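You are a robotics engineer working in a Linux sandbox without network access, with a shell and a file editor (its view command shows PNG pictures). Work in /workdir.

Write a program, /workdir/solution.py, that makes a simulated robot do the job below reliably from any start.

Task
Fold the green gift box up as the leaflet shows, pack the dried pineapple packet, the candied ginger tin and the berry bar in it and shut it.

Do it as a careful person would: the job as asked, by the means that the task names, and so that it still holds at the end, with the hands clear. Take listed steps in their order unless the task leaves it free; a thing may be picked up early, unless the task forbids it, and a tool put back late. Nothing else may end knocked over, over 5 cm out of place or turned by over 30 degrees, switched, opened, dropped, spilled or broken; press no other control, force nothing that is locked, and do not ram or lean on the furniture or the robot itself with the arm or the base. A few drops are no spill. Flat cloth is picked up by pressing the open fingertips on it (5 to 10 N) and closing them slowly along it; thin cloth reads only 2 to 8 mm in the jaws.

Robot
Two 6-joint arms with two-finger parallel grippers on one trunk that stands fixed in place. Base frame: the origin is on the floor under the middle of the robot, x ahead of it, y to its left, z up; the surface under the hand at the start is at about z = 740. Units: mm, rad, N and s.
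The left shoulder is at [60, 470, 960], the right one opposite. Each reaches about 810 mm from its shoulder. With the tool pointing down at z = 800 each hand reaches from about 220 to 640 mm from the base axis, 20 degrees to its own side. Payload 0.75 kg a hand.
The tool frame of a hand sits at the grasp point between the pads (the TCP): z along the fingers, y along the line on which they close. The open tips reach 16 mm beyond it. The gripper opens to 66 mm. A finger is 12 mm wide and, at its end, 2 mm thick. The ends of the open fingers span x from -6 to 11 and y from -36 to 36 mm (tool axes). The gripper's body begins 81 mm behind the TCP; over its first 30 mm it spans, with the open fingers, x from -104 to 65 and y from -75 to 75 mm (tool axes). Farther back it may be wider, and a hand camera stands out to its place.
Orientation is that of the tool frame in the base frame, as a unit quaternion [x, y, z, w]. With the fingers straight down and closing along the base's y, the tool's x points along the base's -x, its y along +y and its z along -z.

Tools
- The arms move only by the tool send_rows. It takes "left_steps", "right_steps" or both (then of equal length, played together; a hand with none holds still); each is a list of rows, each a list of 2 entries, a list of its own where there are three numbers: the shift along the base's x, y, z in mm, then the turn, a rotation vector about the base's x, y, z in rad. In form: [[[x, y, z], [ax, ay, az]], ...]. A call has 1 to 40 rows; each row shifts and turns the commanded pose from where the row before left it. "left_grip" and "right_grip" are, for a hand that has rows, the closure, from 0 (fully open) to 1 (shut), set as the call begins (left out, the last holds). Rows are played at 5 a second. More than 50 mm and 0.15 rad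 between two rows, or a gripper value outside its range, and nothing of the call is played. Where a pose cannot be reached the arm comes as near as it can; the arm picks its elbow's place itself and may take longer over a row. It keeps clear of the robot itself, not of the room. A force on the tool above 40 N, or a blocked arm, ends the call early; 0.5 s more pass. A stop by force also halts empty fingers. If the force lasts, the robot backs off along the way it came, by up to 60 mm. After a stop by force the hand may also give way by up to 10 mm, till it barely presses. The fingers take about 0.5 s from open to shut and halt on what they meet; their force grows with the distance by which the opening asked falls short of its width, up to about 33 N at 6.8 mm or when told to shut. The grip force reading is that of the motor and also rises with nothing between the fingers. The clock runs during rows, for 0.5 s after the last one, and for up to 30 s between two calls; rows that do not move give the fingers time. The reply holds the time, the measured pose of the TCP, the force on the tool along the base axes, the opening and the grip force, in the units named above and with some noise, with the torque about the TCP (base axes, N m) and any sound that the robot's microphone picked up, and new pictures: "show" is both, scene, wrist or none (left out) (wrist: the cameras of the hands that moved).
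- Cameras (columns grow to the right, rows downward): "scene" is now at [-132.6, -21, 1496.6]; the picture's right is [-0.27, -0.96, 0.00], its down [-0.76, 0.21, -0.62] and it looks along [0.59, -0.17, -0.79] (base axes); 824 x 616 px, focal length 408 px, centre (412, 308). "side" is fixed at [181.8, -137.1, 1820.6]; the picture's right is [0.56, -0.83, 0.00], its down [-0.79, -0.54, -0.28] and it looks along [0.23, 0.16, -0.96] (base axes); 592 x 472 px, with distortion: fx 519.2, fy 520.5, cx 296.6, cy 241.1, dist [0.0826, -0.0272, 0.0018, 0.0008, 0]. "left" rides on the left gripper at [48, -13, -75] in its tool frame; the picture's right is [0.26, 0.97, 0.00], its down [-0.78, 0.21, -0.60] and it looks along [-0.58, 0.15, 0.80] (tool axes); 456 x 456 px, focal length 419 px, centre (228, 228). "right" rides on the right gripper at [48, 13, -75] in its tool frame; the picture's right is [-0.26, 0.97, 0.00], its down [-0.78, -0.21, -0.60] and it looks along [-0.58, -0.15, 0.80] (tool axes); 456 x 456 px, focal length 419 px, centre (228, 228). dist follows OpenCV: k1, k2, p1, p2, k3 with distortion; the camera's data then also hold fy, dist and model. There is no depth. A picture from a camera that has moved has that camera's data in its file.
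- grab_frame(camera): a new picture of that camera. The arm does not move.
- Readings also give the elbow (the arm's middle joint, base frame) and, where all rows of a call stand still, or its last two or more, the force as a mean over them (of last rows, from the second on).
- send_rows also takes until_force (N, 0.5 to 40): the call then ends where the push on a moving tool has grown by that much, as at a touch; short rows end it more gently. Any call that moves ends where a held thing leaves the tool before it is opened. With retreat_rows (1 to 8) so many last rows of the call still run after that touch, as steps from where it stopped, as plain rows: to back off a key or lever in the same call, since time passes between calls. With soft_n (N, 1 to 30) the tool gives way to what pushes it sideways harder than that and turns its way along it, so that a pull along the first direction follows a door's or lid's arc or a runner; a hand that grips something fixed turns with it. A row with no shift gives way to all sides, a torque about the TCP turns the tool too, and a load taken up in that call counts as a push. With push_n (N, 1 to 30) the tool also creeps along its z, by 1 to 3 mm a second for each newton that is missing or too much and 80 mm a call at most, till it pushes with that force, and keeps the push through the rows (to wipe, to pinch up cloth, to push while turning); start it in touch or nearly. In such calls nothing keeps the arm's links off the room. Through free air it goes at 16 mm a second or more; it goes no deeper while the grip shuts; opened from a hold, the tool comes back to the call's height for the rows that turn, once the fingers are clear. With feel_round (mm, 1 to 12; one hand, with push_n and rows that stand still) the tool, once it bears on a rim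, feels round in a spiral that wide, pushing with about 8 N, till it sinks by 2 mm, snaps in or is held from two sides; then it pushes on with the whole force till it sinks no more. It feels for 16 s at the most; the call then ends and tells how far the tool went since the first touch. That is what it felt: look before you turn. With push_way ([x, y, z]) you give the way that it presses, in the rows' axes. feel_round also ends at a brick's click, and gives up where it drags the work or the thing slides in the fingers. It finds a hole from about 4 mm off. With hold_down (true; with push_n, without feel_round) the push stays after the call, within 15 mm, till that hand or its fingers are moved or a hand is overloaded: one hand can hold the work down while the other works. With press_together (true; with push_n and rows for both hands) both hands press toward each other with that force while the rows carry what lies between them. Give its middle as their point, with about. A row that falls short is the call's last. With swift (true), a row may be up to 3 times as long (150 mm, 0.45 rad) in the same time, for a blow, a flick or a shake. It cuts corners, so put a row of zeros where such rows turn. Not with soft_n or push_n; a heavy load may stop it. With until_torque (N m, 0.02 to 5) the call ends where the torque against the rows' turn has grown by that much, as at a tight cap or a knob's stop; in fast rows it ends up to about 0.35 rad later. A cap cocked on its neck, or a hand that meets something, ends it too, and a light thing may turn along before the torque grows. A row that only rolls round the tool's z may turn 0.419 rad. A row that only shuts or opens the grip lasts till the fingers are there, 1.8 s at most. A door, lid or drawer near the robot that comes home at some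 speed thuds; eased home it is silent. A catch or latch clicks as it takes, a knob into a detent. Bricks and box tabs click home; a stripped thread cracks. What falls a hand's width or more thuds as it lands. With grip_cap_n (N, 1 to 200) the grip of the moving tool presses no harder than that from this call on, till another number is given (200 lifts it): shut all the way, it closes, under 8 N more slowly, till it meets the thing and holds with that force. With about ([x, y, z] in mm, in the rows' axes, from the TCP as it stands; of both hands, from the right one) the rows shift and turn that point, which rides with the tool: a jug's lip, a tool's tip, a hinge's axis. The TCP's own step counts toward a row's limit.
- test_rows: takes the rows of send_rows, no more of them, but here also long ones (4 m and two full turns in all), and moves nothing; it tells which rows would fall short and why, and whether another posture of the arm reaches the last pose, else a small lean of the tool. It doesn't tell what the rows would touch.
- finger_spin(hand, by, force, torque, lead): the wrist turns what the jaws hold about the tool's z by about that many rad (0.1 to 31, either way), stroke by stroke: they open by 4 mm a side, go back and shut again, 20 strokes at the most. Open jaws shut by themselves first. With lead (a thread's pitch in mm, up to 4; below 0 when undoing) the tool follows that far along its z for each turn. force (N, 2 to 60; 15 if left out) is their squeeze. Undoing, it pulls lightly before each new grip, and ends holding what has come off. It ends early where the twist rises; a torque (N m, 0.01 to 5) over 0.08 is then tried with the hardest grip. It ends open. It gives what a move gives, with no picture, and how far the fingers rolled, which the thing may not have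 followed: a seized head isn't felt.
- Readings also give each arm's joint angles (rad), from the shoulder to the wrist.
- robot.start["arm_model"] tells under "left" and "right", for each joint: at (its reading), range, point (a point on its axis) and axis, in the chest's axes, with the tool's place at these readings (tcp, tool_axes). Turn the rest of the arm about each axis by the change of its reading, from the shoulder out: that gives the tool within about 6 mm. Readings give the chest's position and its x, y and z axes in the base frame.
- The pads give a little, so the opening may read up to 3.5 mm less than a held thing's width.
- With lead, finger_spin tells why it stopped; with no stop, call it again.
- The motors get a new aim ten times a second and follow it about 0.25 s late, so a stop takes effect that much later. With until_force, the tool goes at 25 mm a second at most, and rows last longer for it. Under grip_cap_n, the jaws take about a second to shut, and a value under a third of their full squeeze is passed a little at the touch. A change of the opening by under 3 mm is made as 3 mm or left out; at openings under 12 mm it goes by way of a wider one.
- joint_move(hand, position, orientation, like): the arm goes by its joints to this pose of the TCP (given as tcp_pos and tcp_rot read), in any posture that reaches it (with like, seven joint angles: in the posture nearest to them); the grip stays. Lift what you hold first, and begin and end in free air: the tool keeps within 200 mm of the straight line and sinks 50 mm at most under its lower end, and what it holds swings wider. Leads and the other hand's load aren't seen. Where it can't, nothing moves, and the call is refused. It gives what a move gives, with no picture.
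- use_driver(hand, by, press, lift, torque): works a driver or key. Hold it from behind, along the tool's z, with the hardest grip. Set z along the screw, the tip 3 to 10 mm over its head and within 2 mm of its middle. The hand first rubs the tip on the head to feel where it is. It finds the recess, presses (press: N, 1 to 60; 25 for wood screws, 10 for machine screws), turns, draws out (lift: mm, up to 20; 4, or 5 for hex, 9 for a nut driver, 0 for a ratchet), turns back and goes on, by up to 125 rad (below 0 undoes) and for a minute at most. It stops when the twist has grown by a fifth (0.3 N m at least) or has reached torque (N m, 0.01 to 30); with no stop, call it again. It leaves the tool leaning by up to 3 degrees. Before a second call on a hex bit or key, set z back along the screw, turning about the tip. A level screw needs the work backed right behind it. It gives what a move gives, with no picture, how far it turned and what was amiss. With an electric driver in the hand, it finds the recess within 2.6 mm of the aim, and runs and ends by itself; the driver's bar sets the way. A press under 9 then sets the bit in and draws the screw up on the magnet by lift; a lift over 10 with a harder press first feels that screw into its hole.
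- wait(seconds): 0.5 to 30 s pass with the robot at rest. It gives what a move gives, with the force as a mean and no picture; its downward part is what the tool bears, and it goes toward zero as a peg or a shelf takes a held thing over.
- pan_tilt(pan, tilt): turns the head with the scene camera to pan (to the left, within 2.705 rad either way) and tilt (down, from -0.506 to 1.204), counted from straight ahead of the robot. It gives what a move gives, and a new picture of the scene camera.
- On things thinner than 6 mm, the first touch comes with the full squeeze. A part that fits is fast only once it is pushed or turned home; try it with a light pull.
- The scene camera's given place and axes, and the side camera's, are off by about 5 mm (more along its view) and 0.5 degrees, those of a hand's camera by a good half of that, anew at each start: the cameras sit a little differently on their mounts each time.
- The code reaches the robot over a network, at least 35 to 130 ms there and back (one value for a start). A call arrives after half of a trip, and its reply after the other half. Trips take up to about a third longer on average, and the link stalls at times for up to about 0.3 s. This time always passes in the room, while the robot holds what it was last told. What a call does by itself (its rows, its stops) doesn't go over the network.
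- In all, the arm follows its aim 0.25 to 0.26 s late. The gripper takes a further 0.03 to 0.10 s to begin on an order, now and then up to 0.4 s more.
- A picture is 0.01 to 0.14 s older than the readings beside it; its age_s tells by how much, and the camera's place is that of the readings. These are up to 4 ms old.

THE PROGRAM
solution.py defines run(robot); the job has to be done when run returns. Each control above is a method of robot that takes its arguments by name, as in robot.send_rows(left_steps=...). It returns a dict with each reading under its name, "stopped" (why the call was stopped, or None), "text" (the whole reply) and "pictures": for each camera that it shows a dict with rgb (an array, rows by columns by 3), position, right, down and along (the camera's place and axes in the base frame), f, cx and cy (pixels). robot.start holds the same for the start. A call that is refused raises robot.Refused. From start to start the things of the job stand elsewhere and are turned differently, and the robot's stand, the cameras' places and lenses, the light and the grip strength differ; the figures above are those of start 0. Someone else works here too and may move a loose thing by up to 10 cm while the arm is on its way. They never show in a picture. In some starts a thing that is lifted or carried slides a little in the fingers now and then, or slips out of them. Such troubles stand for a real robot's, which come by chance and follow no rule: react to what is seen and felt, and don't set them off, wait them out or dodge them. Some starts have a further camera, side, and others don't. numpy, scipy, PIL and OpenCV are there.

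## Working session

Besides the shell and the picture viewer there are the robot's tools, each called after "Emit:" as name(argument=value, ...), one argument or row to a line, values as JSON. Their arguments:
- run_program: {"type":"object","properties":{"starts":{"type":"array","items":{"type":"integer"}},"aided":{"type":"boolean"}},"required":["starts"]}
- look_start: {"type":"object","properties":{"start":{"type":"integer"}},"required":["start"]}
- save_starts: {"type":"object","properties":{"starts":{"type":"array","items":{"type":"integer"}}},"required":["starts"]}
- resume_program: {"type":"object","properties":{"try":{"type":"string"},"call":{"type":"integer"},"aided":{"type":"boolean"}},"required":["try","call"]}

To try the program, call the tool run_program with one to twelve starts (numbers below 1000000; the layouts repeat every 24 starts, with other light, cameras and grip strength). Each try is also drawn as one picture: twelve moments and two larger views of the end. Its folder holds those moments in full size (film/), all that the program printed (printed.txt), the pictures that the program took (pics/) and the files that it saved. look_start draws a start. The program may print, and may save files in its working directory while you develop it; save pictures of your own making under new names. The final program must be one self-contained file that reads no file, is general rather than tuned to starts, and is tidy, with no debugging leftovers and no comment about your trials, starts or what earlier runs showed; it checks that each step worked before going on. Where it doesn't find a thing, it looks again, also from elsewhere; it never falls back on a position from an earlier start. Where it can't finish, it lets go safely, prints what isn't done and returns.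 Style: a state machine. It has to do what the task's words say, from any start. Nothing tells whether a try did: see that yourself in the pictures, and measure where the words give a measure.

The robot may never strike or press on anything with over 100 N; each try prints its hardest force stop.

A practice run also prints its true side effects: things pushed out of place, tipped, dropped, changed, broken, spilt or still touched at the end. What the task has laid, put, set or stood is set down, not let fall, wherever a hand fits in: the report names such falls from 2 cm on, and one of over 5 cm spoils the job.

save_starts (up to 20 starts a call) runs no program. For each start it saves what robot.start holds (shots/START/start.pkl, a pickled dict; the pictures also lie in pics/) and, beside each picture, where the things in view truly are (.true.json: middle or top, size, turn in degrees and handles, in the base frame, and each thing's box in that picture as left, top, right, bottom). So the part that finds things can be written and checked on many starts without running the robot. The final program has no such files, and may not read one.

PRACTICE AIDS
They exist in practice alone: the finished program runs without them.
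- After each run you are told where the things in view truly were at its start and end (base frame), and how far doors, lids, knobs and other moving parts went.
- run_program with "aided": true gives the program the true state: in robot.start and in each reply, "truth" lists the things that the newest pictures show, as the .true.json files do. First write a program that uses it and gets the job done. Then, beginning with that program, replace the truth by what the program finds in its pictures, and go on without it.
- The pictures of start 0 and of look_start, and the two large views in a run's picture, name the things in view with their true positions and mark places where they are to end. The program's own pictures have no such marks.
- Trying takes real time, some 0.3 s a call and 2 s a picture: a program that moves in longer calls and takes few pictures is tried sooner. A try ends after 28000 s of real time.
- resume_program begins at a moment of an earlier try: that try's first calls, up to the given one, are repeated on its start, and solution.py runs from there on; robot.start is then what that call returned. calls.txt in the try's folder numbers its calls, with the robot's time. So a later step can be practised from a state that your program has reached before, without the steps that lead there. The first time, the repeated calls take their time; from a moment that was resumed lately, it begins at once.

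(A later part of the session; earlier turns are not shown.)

```bash
cd /workdir; grep -l "no free way" runs/*/printed.txt | tr '\n' ' '; echo; grep -h "no free way" runs/1[01]*/printed.txt runs/09[4-9]*/printed.txt; sed -n 60,140p src/40_plan.py; grep -n "def make_room" -A42 src/46_align.py; python3 ends.py 115
```

```text
runs/089_start28/printed.txt runs/091_start27/printed.txt runs/094_start106/printed.txt runs/101_start5022/printed.txt runs/115_start6001/printed.txt runs/115_start6006/printed.txt 
Trouble while trying to bring the flat box to the work place: the left hand finds no free way to [596. 312. 791.]
Trouble while trying to bring the flat box to the work place: the left hand finds no free way to [604. 256. 791.]
Trouble while trying to bring the flat box to the work place: the left hand finds no free way to [604. 312. 791.]
Trouble while trying to fill: the left hand finds no free way to [514. 185. 795.]
Trouble while trying to fill: the left hand finds no free way to [514. 186. 795.]
                self.travel(name, self.parked(name))
            except HemmedIn:
                hemmed_in.append(name)
        for name in hemmed_in:
            arm, points = self.arms[name], self.obstacles(name)
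            self.go(name, arm.pose(max(self.detours(name, arm.goal), key=lambda q: min(self.room(name, q, arm.gap, points), 25))))
            self.travel(name, self.parked(name))
        for name in names:
            if not self.arms[name].anchored:
                self.anchor(name, self.arms[name].command)

    def detours(self, name, q):
        """Joint angles near q, with the hand raised or drawn back."""
        arm = self.arms[name]
        p, R = arm.pose(q)
        home = unit((SHOULDER[name] - p) * (1, 1, 0))
        shifts = [way * length for way in (UP, -R[:, 2], unit(UP + home), unit(UP - (1, 0, 0)))
                  for length in (35, 80, 140, 210)]
        return [q] + [near for near in (arm.solve(p + shift, R) for shift in shifts) if near is not None]

    def travel(self, name, target, gap=None, margin=20, **options):
        """Swing to the joint angles by the shortest of some ways that keep clear of everything, widely if there is one."""
        arm, points = self.arms[name], self.obstacles(name)
        if abs(target - arm.goal).max() < 1e-6 and (gap is None or abs(gap - arm.gap) < 2):
            return
        widest = max(arm.gap, gap or 0)
        ends = [(arm.tip(q), self.room(name, q, widest, points)) for q in (arm.goal, target)]
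        known = {}

        def free(a, b, least, widening):
            """Near its ends a way may be as narrow as they are."""
            key = a.tobytes(), b.tobytes(), least
            if key not in known:
                count = 1 + int(2.5 * max(abs(b - a) / JOINT_STEP))
                steps = (a + (b - a) * t for t in np.random.default_rng(0).permutation(np.linspace(0, 1, count + 1)))
                known[key] = all(self.room(name, q, widest, points) > min(
                    [least] + [room - 2 + widening * np.linalg.norm(arm.tip(q) - tip) for tip, room in ends]) for q in steps)
            return known[key]

        middles = [], [self.parked(name)], [arm.solve(vec(330, 180 * arm.side, 1000), DOWN)]
        ways = [[arm.goal, a] + middle + [b, target] for a in self.detours(name, arm.goal)
                for b in self.detours(name, target) for middle in middles]
        ways.sort(key=lambda way: np.linalg.norm(np.diff(way, axis=0) / JOINT_STEP, axis=1).sum())
        for width, way in itertools.product(((margin, 0.1), (margin - 6, 0.02)), ways):
            if all(free(way[k], way[k + 1], *width) for k in [0, -2] + list(range(1, len(way) - 2))):
                goals = [a + (b - a) * t for a, b in zip(way, way[1:])
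                         for t in np.linspace(0, 1, 1 + int(np.ceil(max(abs(b - a) / JOINT_STEP))))[1:]] + [target]
                arm.trim = np.zeros(6)
                return self.play({name: goals}, None if gap is None else {name: gap},
                                 loads={name: [ZERO] * len(goals)}, **options)
        raise HemmedIn(f"the {name} hand finds no free way to {np.round(arm.tip(target))}")

    def joints(self, name, poses):
        """Joint goals for a chain of poses (tip, axes), or None where the arm cannot follow it."""
        goals = []
        for tip, R, *_ in poses:
            q = self.arms[name].solve(*at_tip(tip, R))
            if q is None or goals and abs(q - goals[-1]).max() > 0.9:
                return None
            goals.append(q)
        return goals

    def reach(self, name, tip, R, gap=None, **options):
        q = self.arms[name].solve(*at_tip(tip, R))
        if q is None:
            raise Failed(f"the {name} hand does not reach {np.round(tip)}")
        self.travel(name, q, gap, **options)

    def now(self, name):
        """Where the finger ends are meant to be, and the tool's axes."""
        arm = self.arms[name]
        return arm.tip(arm.goal), arm.pose(arm.goal)[1]

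    def slide(self, name, *tips, **options):
        """Move the finger ends along straight lines without turning the hand."""
        R = self.now(name)[1]
        self.go(name, *[at_tip(tip, R) for tip in tips], **options)

    def stroke(self, name, steps, gap=None, **options):
        """Move through steps (tip, axes, force with which the finger ends push)."""
        goals = self.joints(name, [self.now(name)] + steps)
67:    def make_room(self, places):
68-        """Put one of the goods that lie in the blank's way aside. Tells whether there was any to be moved."""
69-        clear, blocked = self.keep_clear(places), False
70-        for name in sorted(self.in_the_way(clear), key=lambda name: not self.free_grasps(name, self.goods[name])):
71-            name = self.see_good(name)
72-            grasps = self.free_grasps(name, self.goods[name])
73-            if not grasps:
74-                self.fetch(name)
75-                return True
76-            squarely = bool(clear.query(self.goods[name][:2])[0] < 11)
77-            found = self.find_parking(name, grasps, clear, squarely)
78-            if found:
79-                trace("park", name, self.goods[name], found[1])
80-                self.pick(name, found[0])
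81-                self.set_down(name, *found)
82-                return True
83-            blocked |= squarely
84-        if blocked:
85-            raise Failed("there is no room to put the goods aside")
86-        return False
87-
88-    def in_the_way(self, clear):
89-        return [name for name, place in self.goods.items() if clear.query(good_surface(name, place)[:, :2])[0].min() < 7]
90-
91-    def drag_blank(self, leg):
92-        """Drag the blank along as much of a leg as the hands can follow; only both hands can turn it."""
93-        turning = abs(leg[-1][2] - leg[0][2]) > 1.5 * DEG
94-        core = BLANK_POINTS[(RIM_TREE.query(BLANK_POINTS)[0] > 16) & (self.box.surface()[:, 2] < TABLE + 4)]
95-        for count in sorted({min(len(leg), n) for n in (20 if turning else 30, 13, 8, 4)}, reverse=True):
96-            places, poses, hands = leg[:count], {}, np.zeros((0, 3))
97-            tracks = np.array([to_table(core, place) for place in places])
98-            points = np.vstack([self.things()] + [self.box.moved(place).raised() for place in places[::3]])
99-            offset = to_local(tracks[count // 2], np.r_[to_table(MIDDLE, places[count // 2]), 0])
100-            for name in HANDS if turning else [RIGHT]:
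101-                paths = []
102-                for wish in ((-20, 135), (-50, 100)) if name == LEFT else ((0, -110 * turning), (-50, -70)):
103-                    distance = np.linalg.norm(offset - wish, axis=1) + 1000 * (tracks[..., 0].min(0) < self.bench.near_edge + 15)
104-                    paths.append([np.r_[point, TABLE + CARD] for point in tracks[:, np.argmin(distance)]])
105-                poses[name] = self.pressing_poses(name, paths, points, hands)
106-                if poses[name] is None:
107-                    break
108-                hands = self.swept(name, poses[name], 0)
109-            else:
```

View /workdir/v/ends.png

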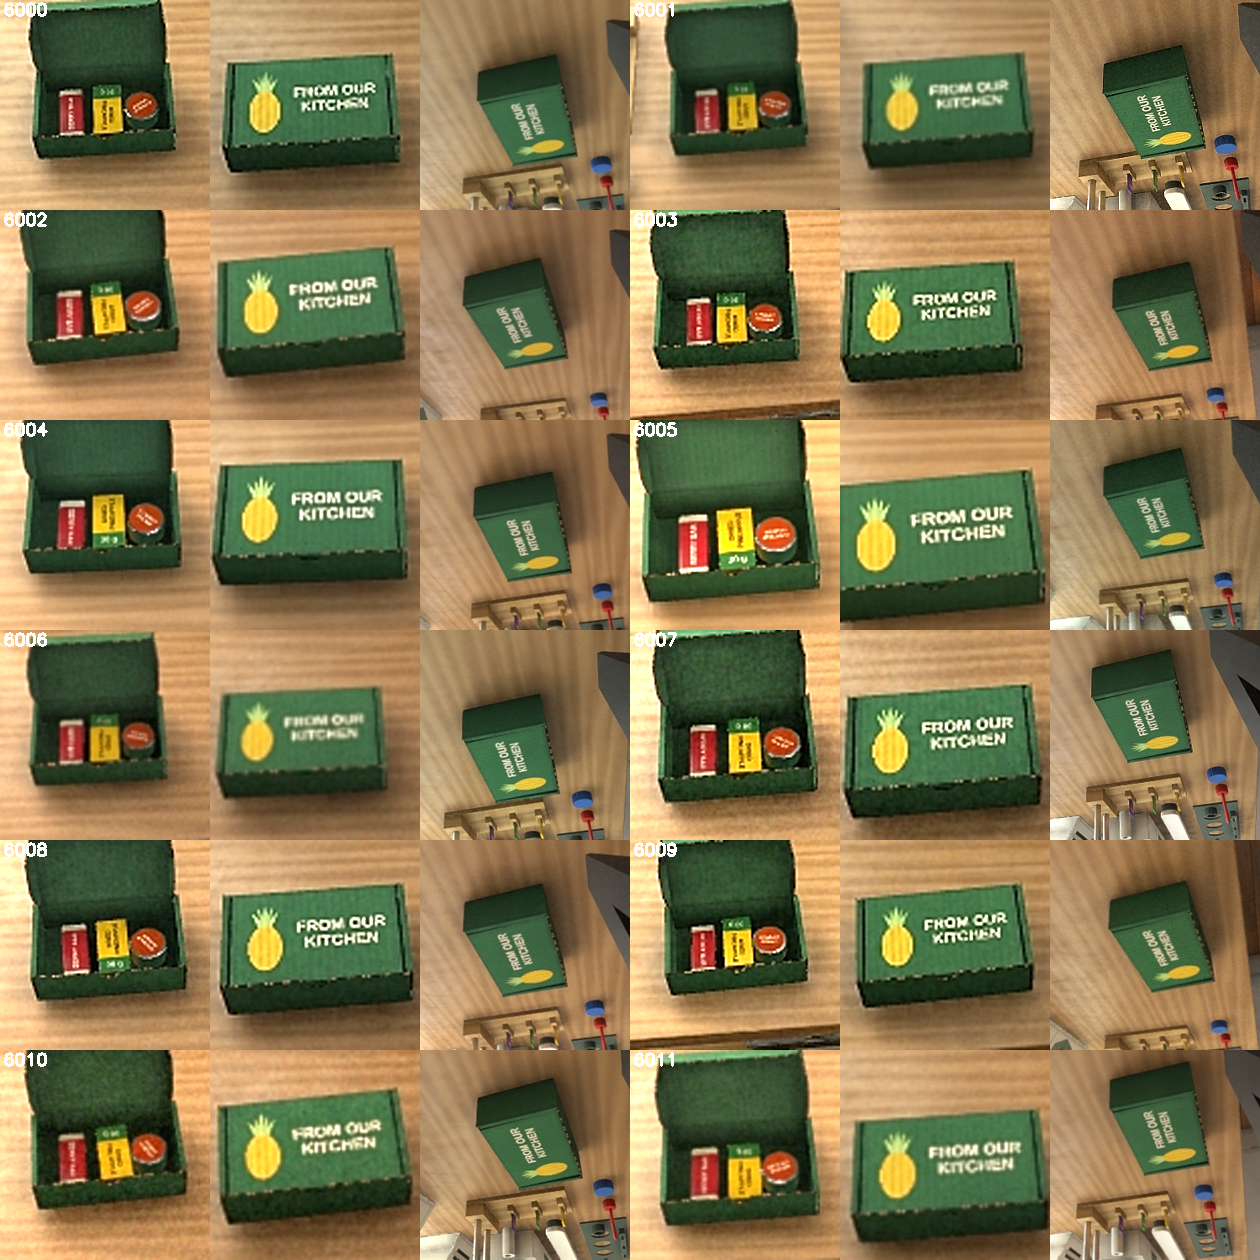

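Emit:
run_program(
  starts=[7044,7045,7046,7047,7048,7049,7050,7051,7052,7053,7054,7055],
)

```text
start 7044: the program ran to its end; ended at 1699 s after 689 calls; force stops 0; side effects: none; picture: runs/116_start7044/film.png
truly, at the start (base frame, mm): green gift box middle [368.0, 4.0, 741.0], turned -112.0 degrees; dried pineapple packet middle [271.0, 241.0, 753.0], turned 171.0 degrees; green gift box inside top [371.0, 3.0, 742.0], turned -112.0 degrees; candied ginger tin middle [461.0, 250.0, 753.0], turned 5.0 degrees; berry bar middle [565.0, 259.0, 750.0], turned 122.0 degrees; green gift box right outer wall middle [326.0, -99.0, 741.0], turned to -0.0 degrees (shut 90.0, open 0.0); green gift box right wall top middle [316.0, -124.0, 741.0], turned to -0.0 degrees (shut 90.0, open 0.0); green gift box right back ear middle [398.0, -121.0, 741.0], turned to 0.0 degrees (shut 90.0, open 0.0); green gift box right front ear middle [259.0, -66.0, 741.0], turned to -0.0 degrees (shut 90.0, open 0.0); green gift box right inner wall middle [306.0, -149.0, 741.0], turned to -0.0 degrees (shut 90.0, open 0.0); green gift box back wall middle [438.0, -24.0, 741.0], turned to -0.0 degrees (shut 90.0, open 0.0); green gift box front wall middle [297.0, 32.0, 741.0], turned to 0.0 degrees (shut 90.0, open 0.0); lamp post middle [531.0, 348.0, 835.0], turned -90.0 degrees; green gift box right lid wing middle [474.0, -142.0, 741.0], turned to 0.0 degrees (shut 90.0, open 0.0); lamp post middle [531.0, 402.0, 835.0], turned -90.0 degrees; green gift box lid middle [508.0, -52.0, 741.0], turned to -0.0 degrees (shut 90.0, open 0.0)
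truly, at the end (base frame, mm): green gift box middle [368.0, 34.0, 741.0], turned -90.0 degrees; dried pineapple packet middle [368.0, 28.0, 755.0], turned 92.0 degrees; green gift box inside top [372.0, 34.0, 742.0], turned -90.0 degrees; candied ginger tin middle [372.0, -14.0, 755.0], turned -80.0 degrees; berry bar middle [369.0, 72.0, 752.0], turned 89.0 degrees; green gift box left wall top middle [369.0, 118.0, 791.0], turned to 95.0 degrees (shut 90.0, open 0.0); chard marker middle [365.0, 375.0, 775.0], turned -90.0 degrees; filler cap middle [280.0, 340.0, 749.0], turned -90.0 degrees; green gift box left front ear middle [339.0, 118.0, 765.0], turned to 89.4 degrees (shut 90.0, open 0.0); green gift box left lid wing middle [368.0, 112.0, 771.0], turned to 88.8 degrees (shut 90.0, open 0.0); green gift box left outer wall middle [369.0, 120.0, 766.0], turned to 89.5 degrees (shut 90.0, open 0.0); kale marker middle [415.0, 375.0, 775.0], turned -90.0 degrees; green gift box left inner wall middle [369.0, 115.0, 766.0], turned to 84.2 degrees (shut 90.0, open 0.0); green gift box left back ear middle [397.0, 117.0, 764.0], turned to 89.4 degrees (shut 90.0, open 0.0); level float middle [275.0, 415.0, 781.0], turned -90.0 degrees; lamp post middle [531.0, 348.0, 835.0], turned -90.0 degrees
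truly, parts that move: green gift box right outer wall turns from 90 (shut) to 0 (open) degrees: -0 at the start, -2.7 to 90.5 on the way, 89.5 at the end; green gift box right wall top turns from 90 (shut) to 0 (open) degrees: -0 at the start, -0.4 to 103.2 on the way, 95.8 at the end; green gift box right back ear turns from 90 (shut) to 0 (open) degrees: 0 at the start, -21.5 to 152.8 on the way, 89.4 at the end; green gift box right front ear turns from 90 (shut) to 0 (open) degrees: -0 at the start, -19.6 to 151.3 on the way, 89.4 at the end; green gift box right inner wall turns from 90 (shut) to 0 (open) degrees: -0 at the start, -0.1 to 104.9 on the way, 83.4 at the end; green gift box back wall turns from 90 (shut) to 0 (open) degrees: -0 at the start, -3.3 to 146.7 on the way, 90.9 at the end; green gift box front wall turns from 90 (shut) to 0 (open) degrees: 0 at the start, 0 to 149.7 on the way, 89.3 at the end; green gift box right lid wing turns from 90 (shut) to 0 (open) degrees: 0 at the start, 0 to 148.3 on the way, 88.7 at the end
Done: the box is folded, packed and shut

start 7045: the program ran to its end; ended at 1703 s after 696 calls; force stops 0; side effects: none; picture: runs/116_start7045/film.png
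truly, at the start (base frame, mm): green gift box middle [369.0, -69.0, 741.0], turned -118.0 degrees; dried pineapple packet middle [332.0, 263.0, 753.0], turned 144.0 degrees; green gift box inside top [372.0, -71.0, 742.0], turned -118.0 degrees; candied ginger tin middle [323.0, 142.0, 753.0], turned 168.0 degrees; berry bar middle [585.0, 86.0, 750.0], turned -156.0 degrees; lamp post middle [531.0, 348.0, 835.0], turned -90.0 degrees; lamp post middle [531.0, 402.0, 835.0], turned -90.0 degrees; basil marker middle [465.0, 375.0, 775.0], turned -90.0 degrees; kale marker middle [415.0, 375.0, 775.0], turned -90.0 degrees; chard marker middle [365.0, 375.0, 775.0], turned -90.0 degrees; parts holder middle [450.0, 375.0, 758.0], turned -90.0 degrees; green gift box right outer wall middle [317.0, -167.0, 741.0], turned to -0.0 degrees (shut 90.0, open 0.0); green gift box right wall top middle [304.0, -191.0, 741.0], turned to -0.0 degrees (shut 90.0, open 0.0); green gift box right front ear middle [253.0, -127.0, 741.0], turned to -0.0 degrees (shut 90.0, open 0.0); green gift box right back ear middle [385.0, -197.0, 741.0], turned to 0.0 degrees (shut 90.0, open 0.0); green gift box right inner wall middle [291.0, -215.0, 741.0], turned to -0.0 degrees (shut 90.0, open 0.0)
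truly, at the end (base frame, mm): green gift box middle [364.0, 27.0, 741.0], turned -90.0 degrees; dried pineapple packet middle [365.0, 24.0, 755.0], turned 90.0 degrees; green gift box inside top [368.0, 27.0, 742.0], turned -90.0 degrees; candied ginger tin middle [366.0, -19.0, 755.0], turned -42.0 degrees; berry bar middle [365.0, 70.0, 752.0], turned 90.0 degrees; chard marker middle [365.0, 375.0, 775.0], turned -90.0 degrees; filler cap middle [280.0, 340.0, 749.0], turned -90.0 degrees; kale marker middle [415.0, 375.0, 775.0], turned -90.0 degrees; green gift box left wall top middle [365.0, 111.0, 791.0], turned to 90.1 degrees (shut 90.0, open 0.0); lamp post middle [531.0, 348.0, 835.0], turned -90.0 degrees; basil marker middle [465.0, 375.0, 775.0], turned -90.0 degrees; level float middle [275.0, 415.0, 781.0], turned -90.0 degrees; lamp post middle [531.0, 402.0, 835.0], turned -90.0 degrees; green gift box left front ear middle [335.0, 111.0, 765.0], turned to 89.4 degrees (shut 90.0, open 0.0); green gift box left outer wall middle [365.0, 113.0, 766.0], turned to 89.5 degrees (shut 90.0, open 0.0); green gift box left lid wing middle [364.0, 105.0, 771.0], turned to 88.8 degrees (shut 90.0, open 0.0)
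truly, parts that move: green gift box right outer wall turns from 90 (shut) to 0 (open) degrees: -0 at the start, -0.3 to 90.5 on the way, 89.5 at the end; green gift box right wall top turns from 90 (shut) to 0 (open) degrees: -0 at the start, -0.5 to 100.7 on the way, 95.1 at the end; green gift box right front ear turns from 90 (shut) to 0 (open) degrees: -0 at the start, -18.9 to 152 on the way, 89.4 at the end; green gift box right back ear turns from 90 (shut) to 0 (open) degrees: 0 at the start, -22.4 to 150.8 on the way, 89.4 at the end; green gift box right inner wall turns from 90 (shut) to 0 (open) degrees: -0 at the start, -0 to 107.6 on the way, 84 at the end; green gift box front wall turns from 90 (shut) to 0 (open) degrees: 0 at the start, 0 to 149.4 on the way, 89.4 at the end; green gift box left front ear turns from 90 (shut) to 0 (open) degrees: -0 at the start, -18.9 to 151.9 on the way, 89.4 at the end; green gift box left outer wall turns from 90 (shut) to 0 (open) degrees: -0 at the start, -3.7 to 90.2 on the way, 89.5 at the end
Done: the box is folded, packed and shut

start 7046: the program ran to its end; ended at 1744 s after 705 calls; force stops 0; side effects: none; picture: runs/116_start7046/film.png
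truly, at the start (base frame, mm): green gift box middle [354.0, -107.0, 741.0], turned 172.0 degrees; dried pineapple packet middle [347.0, 208.0, 753.0], turned -68.0 degrees; green gift box inside top [353.0, -111.0, 742.0], turned 172.0 degrees; candied ginger tin middle [567.0, 165.0, 753.0], turned 5.0 degrees; berry bar middle [321.0, 80.0, 750.0], turned 168.0 degrees; lamp post middle [531.0, 298.0, 835.0], turned -90.0 degrees; chard marker middle [365.0, 325.0, 775.0], turned -90.0 degrees; kale marker middle [415.0, 325.0, 775.0], turned -90.0 degrees; green gift box front wall middle [364.0, -32.0, 741.0], turned to 0.0 degrees (shut 90.0, open 0.0); green gift box back wall middle [343.0, -182.0, 741.0], turned to -0.0 degrees (shut 90.0, open 0.0); green gift box right outer wall middle [244.0, -91.0, 741.0], turned to -0.0 degrees (shut 90.0, open 0.0); basil marker middle [465.0, 325.0, 775.0], turned -90.0 degrees; green gift box right front ear middle [260.0, -18.0, 741.0], turned to -0.0 degrees (shut 90.0, open 0.0); green gift box right back ear middle [239.0, -165.0, 741.0], turned to 0.0 degrees (shut 90.0, open 0.0); green gift box right wall top middle [217.0, -87.0, 741.0], turned to -0.0 degrees (shut 90.0, open 0.0); lamp post middle [531.0, 352.0, 835.0], turned -90.0 degrees
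truly, at the end (base frame, mm): green gift box middle [361.0, 22.0, 741.0], turned -89.0 degrees; dried pineapple packet middle [358.0, 18.0, 755.0], turned 91.0 degrees; green gift box inside top [365.0, 22.0, 742.0], turned -89.0 degrees; candied ginger tin middle [362.0, -26.0, 755.0], turned -67.0 degrees; berry bar middle [361.0, 63.0, 752.0], turned 89.0 degrees; chard marker middle [365.0, 325.0, 775.0], turned -90.0 degrees; filler cap middle [280.0, 290.0, 749.0], turned -90.0 degrees; kale marker middle [415.0, 325.0, 775.0], turned -90.0 degrees; green gift box left wall top middle [360.0, 106.0, 791.0], turned to 90.6 degrees (shut 90.0, open 0.0); level float middle [275.0, 365.0, 781.0], turned -90.0 degrees; lamp post middle [531.0, 298.0, 835.0], turned -90.0 degrees; basil marker middle [465.0, 325.0, 775.0], turned -90.0 degrees; green gift box left front ear middle [331.0, 105.0, 765.0], turned to 89.4 degrees (shut 90.0, open 0.0); green gift box left outer wall middle [360.0, 108.0, 766.0], turned to 89.5 degrees (shut 90.0, open 0.0); lamp post middle [531.0, 352.0, 835.0], turned -90.0 degrees; green gift box left lid wing middle [359.0, 100.0, 771.0], turned to 88.8 degrees (shut 90.0, open 0.0)
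truly, parts that move: green gift box front wall turns from 90 (shut) to 0 (open) degrees: 0 at the start, -0.1 to 149.9 on the way, 89.3 at the end; green gift box back wall turns from 90 (shut) to 0 (open) degrees: -0 at the start, -3.2 to 145.9 on the way, 90.9 at the end; green gift box right outer wall turns from 90 (shut) to 0 (open) degrees: -0 at the start, -1.4 to 90.5 on the way, 89.5 at the end; green gift box right front ear turns from 90 (shut) to 0 (open) degrees: -0 at the start, -20.4 to 151.3 on the way, 89.4 at the end; green gift box right back ear turns from 90 (shut) to 0 (open) degrees: 0 at the start, -19.3 to 152.1 on the way, 89.4 at the end; green gift box right wall top turns from 90 (shut) to 0 (open) degrees: -0 at the start, -0.5 to 101.7 on the way, 95.6 at the end; green gift box tuck flap turns from 90 (shut) to 0 (open) degrees: -0 at the start, -21 to 124.8 on the way, 88 at the end; green gift box lid turns from 90 (shut) to 0 (open) degrees: -0 at the start, -85.7 to 91.5 on the way, 91.5 at the end
Trouble while trying to pack the goods: the ginger tin is not where it was
Done: the box is folded, packed and shut

start 7047: the program ran to its end; ended at 1832 s after 748 calls; force stops 0; side effects: none; picture: runs/116_start7047/film.png
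truly, at the start (base frame, mm): green gift box middle [383.0, -134.0, 741.0], turned -56.0 degrees; dried pineapple packet middle [418.0, 172.0, 753.0], turned -156.0 degrees; green gift box inside top [386.0, -131.0, 742.0], turned -56.0 degrees; candied ginger tin middle [321.0, 162.0, 753.0], turned -87.0 degrees; berry bar middle [572.0, 108.0, 750.0], turned -29.0 degrees; chard marker middle [415.0, 325.0, 775.0], turned -90.0 degrees; green gift box front wall middle [320.0, -175.0, 741.0], turned to 0.0 degrees (shut 90.0, open 0.0); lamp post middle [581.0, 298.0, 835.0], turned -90.0 degrees; kale marker middle [465.0, 325.0, 775.0], turned -90.0 degrees; green gift box left front ear middle [263.0, -87.0, 741.0], turned to -0.0 degrees (shut 90.0, open 0.0); filler cap middle [330.0, 290.0, 749.0], turned -90.0 degrees; green gift box left outer wall middle [322.0, -41.0, 741.0], turned to -0.0 degrees (shut 90.0, open 0.0); basil marker middle [515.0, 325.0, 775.0], turned -90.0 degrees; lamp post middle [581.0, 352.0, 835.0], turned -90.0 degrees; green gift box left wall top middle [306.0, -18.0, 741.0], turned to -0.0 degrees (shut 90.0, open 0.0); green gift box back wall middle [446.0, -91.0, 741.0], turned to -0.0 degrees (shut 90.0, open 0.0)
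truly, at the end (base frame, mm): green gift box middle [363.0, 38.0, 741.0], turned -91.0 degrees; dried pineapple packet middle [367.0, 33.0, 755.0], turned 90.0 degrees; green gift box inside top [367.0, 38.0, 742.0], turned -91.0 degrees; candied ginger tin middle [365.0, -10.0, 755.0], turned 94.0 degrees; berry bar middle [366.0, 76.0, 752.0], turned -86.0 degrees; filler cap middle [330.0, 290.0, 749.0], turned -90.0 degrees; green gift box left wall top middle [366.0, 122.0, 791.0], turned to 90.4 degrees (shut 90.0, open 0.0); chard marker middle [415.0, 325.0, 775.0], turned -90.0 degrees; level float middle [325.0, 365.0, 781.0], turned -90.0 degrees; green gift box left front ear middle [336.0, 123.0, 765.0], turned to 89.4 degrees (shut 90.0, open 0.0); green gift box left lid wing middle [365.0, 116.0, 771.0], turned to 88.8 degrees (shut 90.0, open 0.0); green gift box left outer wall middle [366.0, 124.0, 766.0], turned to 89.5 degrees (shut 90.0, open 0.0); green gift box left inner wall middle [366.0, 119.0, 767.0], turned to 88.7 degrees (shut 90.0, open 0.0); kale marker middle [465.0, 325.0, 775.0], turned -90.0 degrees; green gift box left back ear middle [394.0, 121.0, 764.0], turned to 89.4 degrees (shut 90.0, open 0.0); green gift box lid middle [364.0, 38.0, 789.0], turned to 91.5 degrees (shut 90.0, open 0.0)
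truly, parts that move: green gift box front wall turns from 90 (shut) to 0 (open) degrees: 0 at the start, 0 to 149.1 on the way, 89.3 at the end; green gift box left front ear turns from 90 (shut) to 0 (open) degrees: -0 at the start, -18 to 151.1 on the way, 89.4 at the end; green gift box left outer wall turns from 90 (shut) to 0 (open) degrees: -0 at the start, -0.7 to 90.5 on the way, 89.5 at the end; green gift box left wall top turns from 90 (shut) to 0 (open) degrees: -0 at the start, -0.7 to 103.4 on the way, 90.4 at the end; green gift box back wall turns from 90 (shut) to 0 (open) degrees: -0 at the start, -3.2 to 142.9 on the way, 90.9 at the end; green gift box right front ear turns from 90 (shut) to 0 (open) degrees: -0 at the start, -18 to 151.1 on the way, 89.4 at the end; green gift box left inner wall turns from 90 (shut) to 0 (open) degrees: -0 at the start, -0 to 100.1 on the way, 88.7 at the end; green gift box right outer wall turns from 90 (shut) to 0 (open) degrees: -0 at the start, -0.4 to 90.6 on the way, 89.5 at the end
Trouble while trying to pack the goods: a move fell short: stopped in row 5 (left hand): the held thing left the tool; the commanded pose is now the measured one
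Done: the box is folded, packed and shut

start 7048: the program ran to its end; ended at 1864 s after 742 calls; force stops 0; side effects: none; picture: runs/116_start7048/film.png
truly, at the start (base frame, mm): green gift box middle [403.0, -293.0, 741.0], turned -156.0 degrees; dried pineapple packet middle [581.0, -33.0, 753.0], turned 158.0 degrees; green gift box inside top [405.0, -297.0, 742.0], turned -156.0 degrees; candied ginger tin middle [366.0, -77.0, 753.0], turned 151.0 degrees; berry bar middle [503.0, 96.0, 750.0], turned 172.0 degrees; green gift box right outer wall middle [302.0, -339.0, 741.0], turned to -0.0 degrees (shut 90.0, open 0.0); green gift box back wall middle [434.0, -363.0, 741.0], turned to -0.0 degrees (shut 90.0, open 0.0); green gift box right back ear middle [337.0, -404.0, 741.0], turned to 0.0 degrees (shut 90.0, open 0.0); green gift box front wall middle [372.0, -224.0, 741.0], turned to 0.0 degrees (shut 90.0, open 0.0); green gift box right wall top middle [277.0, -350.0, 741.0], turned to -0.0 degrees (shut 90.0, open 0.0); green gift box right front ear middle [277.0, -269.0, 741.0], turned to -0.0 degrees (shut 90.0, open 0.0); filler cap middle [330.0, 190.0, 749.0], turned -90.0 degrees; green gift box right inner wall middle [253.0, -361.0, 741.0], turned to -0.0 degrees (shut 90.0, open 0.0); chard marker middle [415.0, 225.0, 775.0], turned -90.0 degrees; green gift box lid middle [465.0, -431.0, 741.0], turned to -0.0 degrees (shut 90.0, open 0.0); green gift box right lid wing middle [378.0, -472.0, 741.0], turned to 0.0 degrees (shut 90.0, open 0.0)
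truly, at the end (base frame, mm): green gift box middle [366.0, 29.0, 741.0], turned -90.0 degrees; dried pineapple packet middle [367.0, 23.0, 755.0], turned 90.0 degrees; green gift box inside top [370.0, 29.0, 742.0], turned -90.0 degrees; candied ginger tin middle [370.0, -27.0, 755.0], turned 150.0 degrees; berry bar middle [362.0, 68.0, 752.0], turned 91.0 degrees; level float middle [325.0, 265.0, 781.0], turned -90.0 degrees; chard marker middle [415.0, 225.0, 775.0], turned -90.0 degrees; filler cap middle [330.0, 190.0, 749.0], turned -90.0 degrees; green gift box left wall top middle [366.0, 112.0, 791.0], turned to 94.6 degrees (shut 90.0, open 0.0); kale marker middle [465.0, 225.0, 775.0], turned -90.0 degrees; green gift box left front ear middle [337.0, 112.0, 765.0], turned to 89.4 degrees (shut 90.0, open 0.0); green gift box left outer wall middle [366.0, 115.0, 766.0], turned to 89.5 degrees (shut 90.0, open 0.0); green gift box left lid wing middle [366.0, 106.0, 771.0], turned to 88.8 degrees (shut 90.0, open 0.0); green gift box left inner wall middle [366.0, 109.0, 766.0], turned to 84.6 degrees (shut 90.0, open 0.0); green gift box left back ear middle [395.0, 112.0, 764.0], turned to 89.4 degrees (shut 90.0, open 0.0); basil marker middle [515.0, 225.0, 775.0], turned -90.0 degrees
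truly, parts that move: green gift box right outer wall turns from 90 (shut) to 0 (open) degrees: -0 at the start, -0.9 to 90.5 on the way, 89.5 at the end; green gift box back wall turns from 90 (shut) to 0 (open) degrees: -0 at the start, -3.4 to 143 on the way, 90.9 at the end; green gift box right back ear turns from 90 (shut) to 0 (open) degrees: 0 at the start, -11 to 152.1 on the way, 89.5 at the end; green gift box front wall turns from 90 (shut) to 0 (open) degrees: 0 at the start, 0 to 150.2 on the way, 89.4 at the end; green gift box right wall top turns from 90 (shut) to 0 (open) degrees: -0 at the start, -0.7 to 103.1 on the way, 96.6 at the end; green gift box right front ear turns from 90 (shut) to 0 (open) degrees: -0 at the start, -21.1 to 150.8 on the way, 89.4 at the end; green gift box right inner wall turns from 90 (shut) to 0 (open) degrees: -0 at the start, -0 to 94.7 on the way, 82.5 at the end; green gift box lid turns from 90 (shut) to 0 (open) degrees: -0 at the start, -83 to 91.5 on the way, 91.5 at the end
Done: the box is folded, packed and shut

start 7049: the program ran to its end; ended at 1741 s after 709 calls; force stops 0; side effects: none; picture: runs/116_start7049/film.png
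truly, at the start (base frame, mm): green gift box middle [384.0, -245.0, 741.0], turned -60.0 degrees; dried pineapple packet middle [369.0, 37.0, 753.0], turned 116.0 degrees; green gift box inside top [388.0, -243.0, 742.0], turned -60.0 degrees; candied ginger tin middle [598.0, 69.0, 753.0], turned 172.0 degrees; berry bar middle [399.0, 133.0, 750.0], turned -82.0 degrees; green gift box front wall middle [319.0, -283.0, 741.0], turned to 0.0 degrees (shut 90.0, open 0.0); green gift box right front ear middle [373.0, -373.0, 741.0], turned to -0.0 degrees (shut 90.0, open 0.0); green gift box right outer wall middle [440.0, -340.0, 741.0], turned to -0.0 degrees (shut 90.0, open 0.0); green gift box back wall middle [450.0, -206.0, 741.0], turned to -0.0 degrees (shut 90.0, open 0.0); green gift box left front ear middle [267.0, -191.0, 741.0], turned to -0.0 degrees (shut 90.0, open 0.0); green gift box left outer wall middle [328.0, -149.0, 741.0], turned to -0.0 degrees (shut 90.0, open 0.0); green gift box right wall top middle [454.0, -364.0, 741.0], turned to -0.0 degrees (shut 90.0, open 0.0); green gift box right back ear middle [502.0, -298.0, 741.0], turned to 0.0 degrees (shut 90.0, open 0.0); green gift box left wall top middle [315.0, -125.0, 741.0], turned to -0.0 degrees (shut 90.0, open 0.0); green gift box right inner wall middle [467.0, -387.0, 741.0], turned to -0.0 degrees (shut 90.0, open 0.0); green gift box left back ear middle [395.0, -116.0, 741.0], turned to 0.0 degrees (shut 90.0, open 0.0)
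truly, at the end (base frame, mm): green gift box middle [366.0, 24.0, 741.0], turned -91.0 degrees; dried pineapple packet middle [369.0, 18.0, 755.0], turned 90.0 degrees; green gift box inside top [370.0, 24.0, 742.0], turned -91.0 degrees; candied ginger tin middle [367.0, -22.0, 755.0], turned 141.0 degrees; berry bar middle [366.0, 66.0, 752.0], turned 91.0 degrees; level float middle [325.0, 265.0, 781.0], turned -90.0 degrees; chard marker middle [415.0, 225.0, 775.0], turned -90.0 degrees; filler cap middle [330.0, 190.0, 749.0], turned -90.0 degrees; green gift box left wall top middle [366.0, 108.0, 791.0], turned to 93.6 degrees (shut 90.0, open 0.0); kale marker middle [465.0, 225.0, 775.0], turned -90.0 degrees; green gift box left front ear middle [337.0, 108.0, 765.0], turned to 89.4 degrees (shut 90.0, open 0.0); green gift box left outer wall middle [366.0, 110.0, 766.0], turned to 89.5 degrees (shut 90.0, open 0.0); green gift box left lid wing middle [365.0, 102.0, 771.0], turned to 88.8 degrees (shut 90.0, open 0.0); green gift box left inner wall middle [366.0, 105.0, 766.0], turned to 85.6 degrees (shut 90.0, open 0.0); green gift box left back ear middle [395.0, 108.0, 764.0], turned to 89.5 degrees (shut 90.0, open 0.0); basil marker middle [515.0, 225.0, 775.0], turned -90.0 degrees
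truly, parts that move: green gift box front wall turns from 90 (shut) to 0 (open) degrees: 0 at the start, 0 to 148.6 on the way, 89.2 at the end; green gift box right front ear turns from 90 (shut) to 0 (open) degrees: -0 at the start, -16.6 to 151.7 on the way, 89.4 at the end; green gift box right outer wall turns from 90 (shut) to 0 (open) degrees: -0 at the start, -1.6 to 90.5 on the way, 89.5 at the end; green gift box back wall turns from 90 (shut) to 0 (open) degrees: -0 at the start, -3.4 to 143.8 on the way, 91.3 at the end; green gift box left front ear turns from 90 (shut) to 0 (open) degrees: -0 at the start, -16.6 to 151.5 on the way, 89.4 at the end; green gift box left outer wall turns from 90 (shut) to 0 (open) degrees: -0 at the start, -1.4 to 90.5 on the way, 89.5 at the end; green gift box right wall top turns from 90 (shut) to 0 (open) degrees: -0 at the start, -0.4 to 103.1 on the way, 96.3 at the end; green gift box right back ear turns from 90 (shut) to 0 (open) degrees: 0 at the start, -12.5 to 152.6 on the way, 89.5 at the end
Done: the box is folded, packed and shut

start 7050: the program ran to its end; ended at 1827 s after 730 calls; force stops 0; side effects: none; picture: runs/116_start7050/film.png
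truly, at the start (base frame, mm): green gift box middle [463.0, -219.0, 741.0], turned 156.0 degrees; dried pineapple packet middle [432.0, -47.0, 753.0], turned 87.0 degrees; green gift box inside top [461.0, -223.0, 742.0], turned 156.0 degrees; candied ginger tin middle [415.0, 159.0, 753.0], turned -84.0 degrees; berry bar middle [602.0, 178.0, 750.0], turned 98.0 degrees; green gift box right back ear middle [336.0, -245.0, 741.0], turned to 0.0 degrees (shut 90.0, open 0.0); green gift box right outer wall middle [361.0, -175.0, 741.0], turned to -0.0 degrees (shut 90.0, open 0.0); green gift box right wall top middle [336.0, -164.0, 741.0], turned to -0.0 degrees (shut 90.0, open 0.0); green gift box right inner wall middle [312.0, -153.0, 741.0], turned to -0.0 degrees (shut 90.0, open 0.0); green gift box back wall middle [432.0, -289.0, 741.0], turned to -0.0 degrees (shut 90.0, open 0.0); green gift box right lid wing middle [314.0, -321.0, 741.0], turned to 0.0 degrees (shut 90.0, open 0.0); green gift box right front ear middle [396.0, -109.0, 741.0], turned to -0.0 degrees (shut 90.0, open 0.0); filler cap middle [380.0, 240.0, 749.0], turned -90.0 degrees; green gift box lid middle [402.0, -358.0, 741.0], turned to -0.0 degrees (shut 90.0, open 0.0); green gift box front wall middle [493.0, -150.0, 741.0], turned to 0.0 degrees (shut 90.0, open 0.0); chard marker middle [465.0, 275.0, 775.0], turned -90.0 degrees
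truly, at the end (base frame, mm): green gift box middle [363.0, 35.0, 741.0], turned -88.0 degrees; dried pineapple packet middle [364.0, 28.0, 755.0], turned 94.0 degrees; candied ginger tin middle [371.0, -20.0, 755.0], turned -5.0 degrees; berry bar middle [362.0, 74.0, 752.0], turned 93.0 degrees; green gift box left wall top middle [360.0, 119.0, 791.0], turned to 91.1 degrees (shut 90.0, open 0.0); level float middle [375.0, 315.0, 781.0], turned -90.0 degrees; filler cap middle [380.0, 240.0, 749.0], turned -90.0 degrees; chard marker middle [465.0, 275.0, 775.0], turned -90.0 degrees; green gift box left front ear middle [331.0, 118.0, 765.0], turned to 89.4 degrees (shut 90.0, open 0.0); green gift box left outer wall middle [360.0, 121.0, 766.0], turned to 89.5 degrees (shut 90.0, open 0.0); green gift box left lid wing middle [360.0, 113.0, 771.0], turned to 88.8 degrees (shut 90.0, open 0.0); green gift box left inner wall middle [360.0, 116.0, 767.0], turned to 88.1 degrees (shut 90.0, open 0.0); green gift box left back ear middle [389.0, 120.0, 764.0], turned to 89.4 degrees (shut 90.0, open 0.0); kale marker middle [515.0, 275.0, 775.0], turned -90.0 degrees; green gift box lid middle [363.0, 35.0, 789.0], turned to 91.5 degrees (shut 90.0, open 0.0); green gift box front wall middle [312.0, 34.0, 766.0], turned to 89.3 degrees (shut 90.0, open 0.0)
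truly, parts that move: green gift box right back ear turns from 90 (shut) to 0 (open) degrees: 0 at the start, -12.4 to 151.4 on the way, 89.5 at the end; green gift box right outer wall turns from 90 (shut) to 0 (open) degrees: -0 at the start, -1.8 to 90.5 on the way, 89.5 at the end; green gift box right wall top turns from 90 (shut) to 0 (open) degrees: -0 at the start, -0.6 to 102.7 on the way, 96.1 at the end; green gift box right inner wall turns from 90 (shut) to 0 (open) degrees: -0 at the start, -0 to 95.1 on the way, 83.1 at the end; green gift box back wall turns from 90 (shut) to 0 (open) degrees: -0 at the start, -3.4 to 143.7 on the way, 90.9 at the end; green gift box right lid wing turns from 90 (shut) to 0 (open) degrees: 0 at the start, 0 to 147.3 on the way, 88.8 at the end; green gift box right front ear turns from 90 (shut) to 0 (open) degrees: -0 at the start, -20.4 to 152 on the way, 89.4 at the end; green gift box lid turns from 90 (shut) to 0 (open) degrees: -0 at the start, -87.4 to 91.5 on the way, 91.5 at the end
Trouble while trying to pack the goods: a move fell short: stopped in row 5 (left hand): the held thing left the tool; the commanded pose is now the measured one
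Done: the box is folded, packed and shut

start 7051: the program ran to its end; ended at 1608 s after 666 calls; force stops 0; side effects: none; picture: runs/116_start7051/film.png
truly, at the start (base frame, mm): green gift box middle [348.0, -102.0, 741.0], turned -65.0 degrees; dried pineapple packet middle [547.0, 116.0, 753.0], turned 40.0 degrees; green gift box inside top [352.0, -100.0, 742.0], turned -65.0 degrees; candied ginger tin middle [386.0, 311.0, 753.0], turned -148.0 degrees; berry bar middle [488.0, 211.0, 750.0], turned 47.0 degrees; green gift box left front ear middle [236.0, -38.0, 741.0], turned to -0.0 degrees (shut 90.0, open 0.0); green gift box left outer wall middle [301.0, -1.0, 741.0], turned to -0.0 degrees (shut 90.0, open 0.0); green gift box front wall middle [280.0, -134.0, 741.0], turned to 0.0 degrees (shut 90.0, open 0.0); green gift box left wall top middle [290.0, 24.0, 741.0], turned to -0.0 degrees (shut 90.0, open 0.0); lamp post middle [531.0, 398.0, 835.0], turned -90.0 degrees; green gift box left inner wall middle [279.0, 48.0, 741.0], turned to -0.0 degrees (shut 90.0, open 0.0); green gift box left back ear middle [371.0, 25.0, 741.0], turned to 0.0 degrees (shut 90.0, open 0.0); green gift box back wall middle [417.0, -70.0, 741.0], turned to -0.0 degrees (shut 90.0, open 0.0); kale marker middle [415.0, 425.0, 775.0], turned -90.0 degrees; chard marker middle [365.0, 425.0, 775.0], turned -90.0 degrees; lamp post middle [531.0, 452.0, 835.0], turned -90.0 degrees
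truly, at the end (base frame, mm): green gift box middle [361.0, 33.0, 741.0], turned -89.0 degrees; dried pineapple packet middle [358.0, 26.0, 755.0], turned 91.0 degrees; green gift box inside top [365.0, 33.0, 742.0], turned -89.0 degrees; candied ginger tin middle [368.0, -15.0, 755.0], turned 124.0 degrees; berry bar middle [358.0, 72.0, 752.0], turned -89.0 degrees; green gift box left wall top middle [359.0, 117.0, 791.0], turned to 95.0 degrees (shut 90.0, open 0.0); vent cap middle [420.0, -375.0, 750.0], turned -90.0 degrees; chard marker middle [365.0, 425.0, 775.0], turned -90.0 degrees; filler cap middle [280.0, 390.0, 749.0], turned -90.0 degrees; green gift box left outer wall middle [359.0, 119.0, 766.0], turned to 89.5 degrees (shut 90.0, open 0.0); green gift box left front ear middle [330.0, 116.0, 765.0], turned to 89.4 degrees (shut 90.0, open 0.0); green gift box left lid wing middle [359.0, 111.0, 771.0], turned to 88.8 degrees (shut 90.0, open 0.0); green gift box left inner wall middle [359.0, 114.0, 766.0], turned to 84.1 degrees (shut 90.0, open 0.0); green gift box left back ear middle [388.0, 117.0, 764.0], turned to 89.4 degrees (shut 90.0, open 0.0); kale marker middle [415.0, 425.0, 775.0], turned -90.0 degrees; lamp post middle [531.0, 398.0, 835.0], turned -90.0 degrees
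truly, parts that move: green gift box left front ear turns from 90 (shut) to 0 (open) degrees: -0 at the start, -18.2 to 152 on the way, 89.4 at the end; green gift box left outer wall turns from 90 (shut) to 0 (open) degrees: -0 at the start, -1.2 to 90.5 on the way, 89.5 at the end; green gift box front wall turns from 90 (shut) to 0 (open) degrees: 0 at the start, 0 to 149.2 on the way, 89.3 at the end; green gift box left wall top turns from 90 (shut) to 0 (open) degrees: -0 at the start, -0.7 to 103.3 on the way, 95 at the end; green gift box left inner wall turns from 90 (shut) to 0 (open) degrees: -0 at the start, -0 to 93.3 on the way, 84.1 at the end; green gift box left back ear turns from 90 (shut) to 0 (open) degrees: 0 at the start, -19.5 to 151.5 on the way, 89.4 at the end; green gift box back wall turns from 90 (shut) to 0 (open) degrees: -0 at the start, -3.3 to 146 on the way, 90.9 at the end; green gift box right front ear turns from 90 (shut) to 0 (open) degrees: -0 at the start, -18.2 to 151.5 on the way, 89.4 at the end
Done: the box is folded, packed and shut

start 7052: the program ran to its end; ended at 1772 s after 702 calls; force stops 0; side effects: none; picture: runs/116_start7052/film.png
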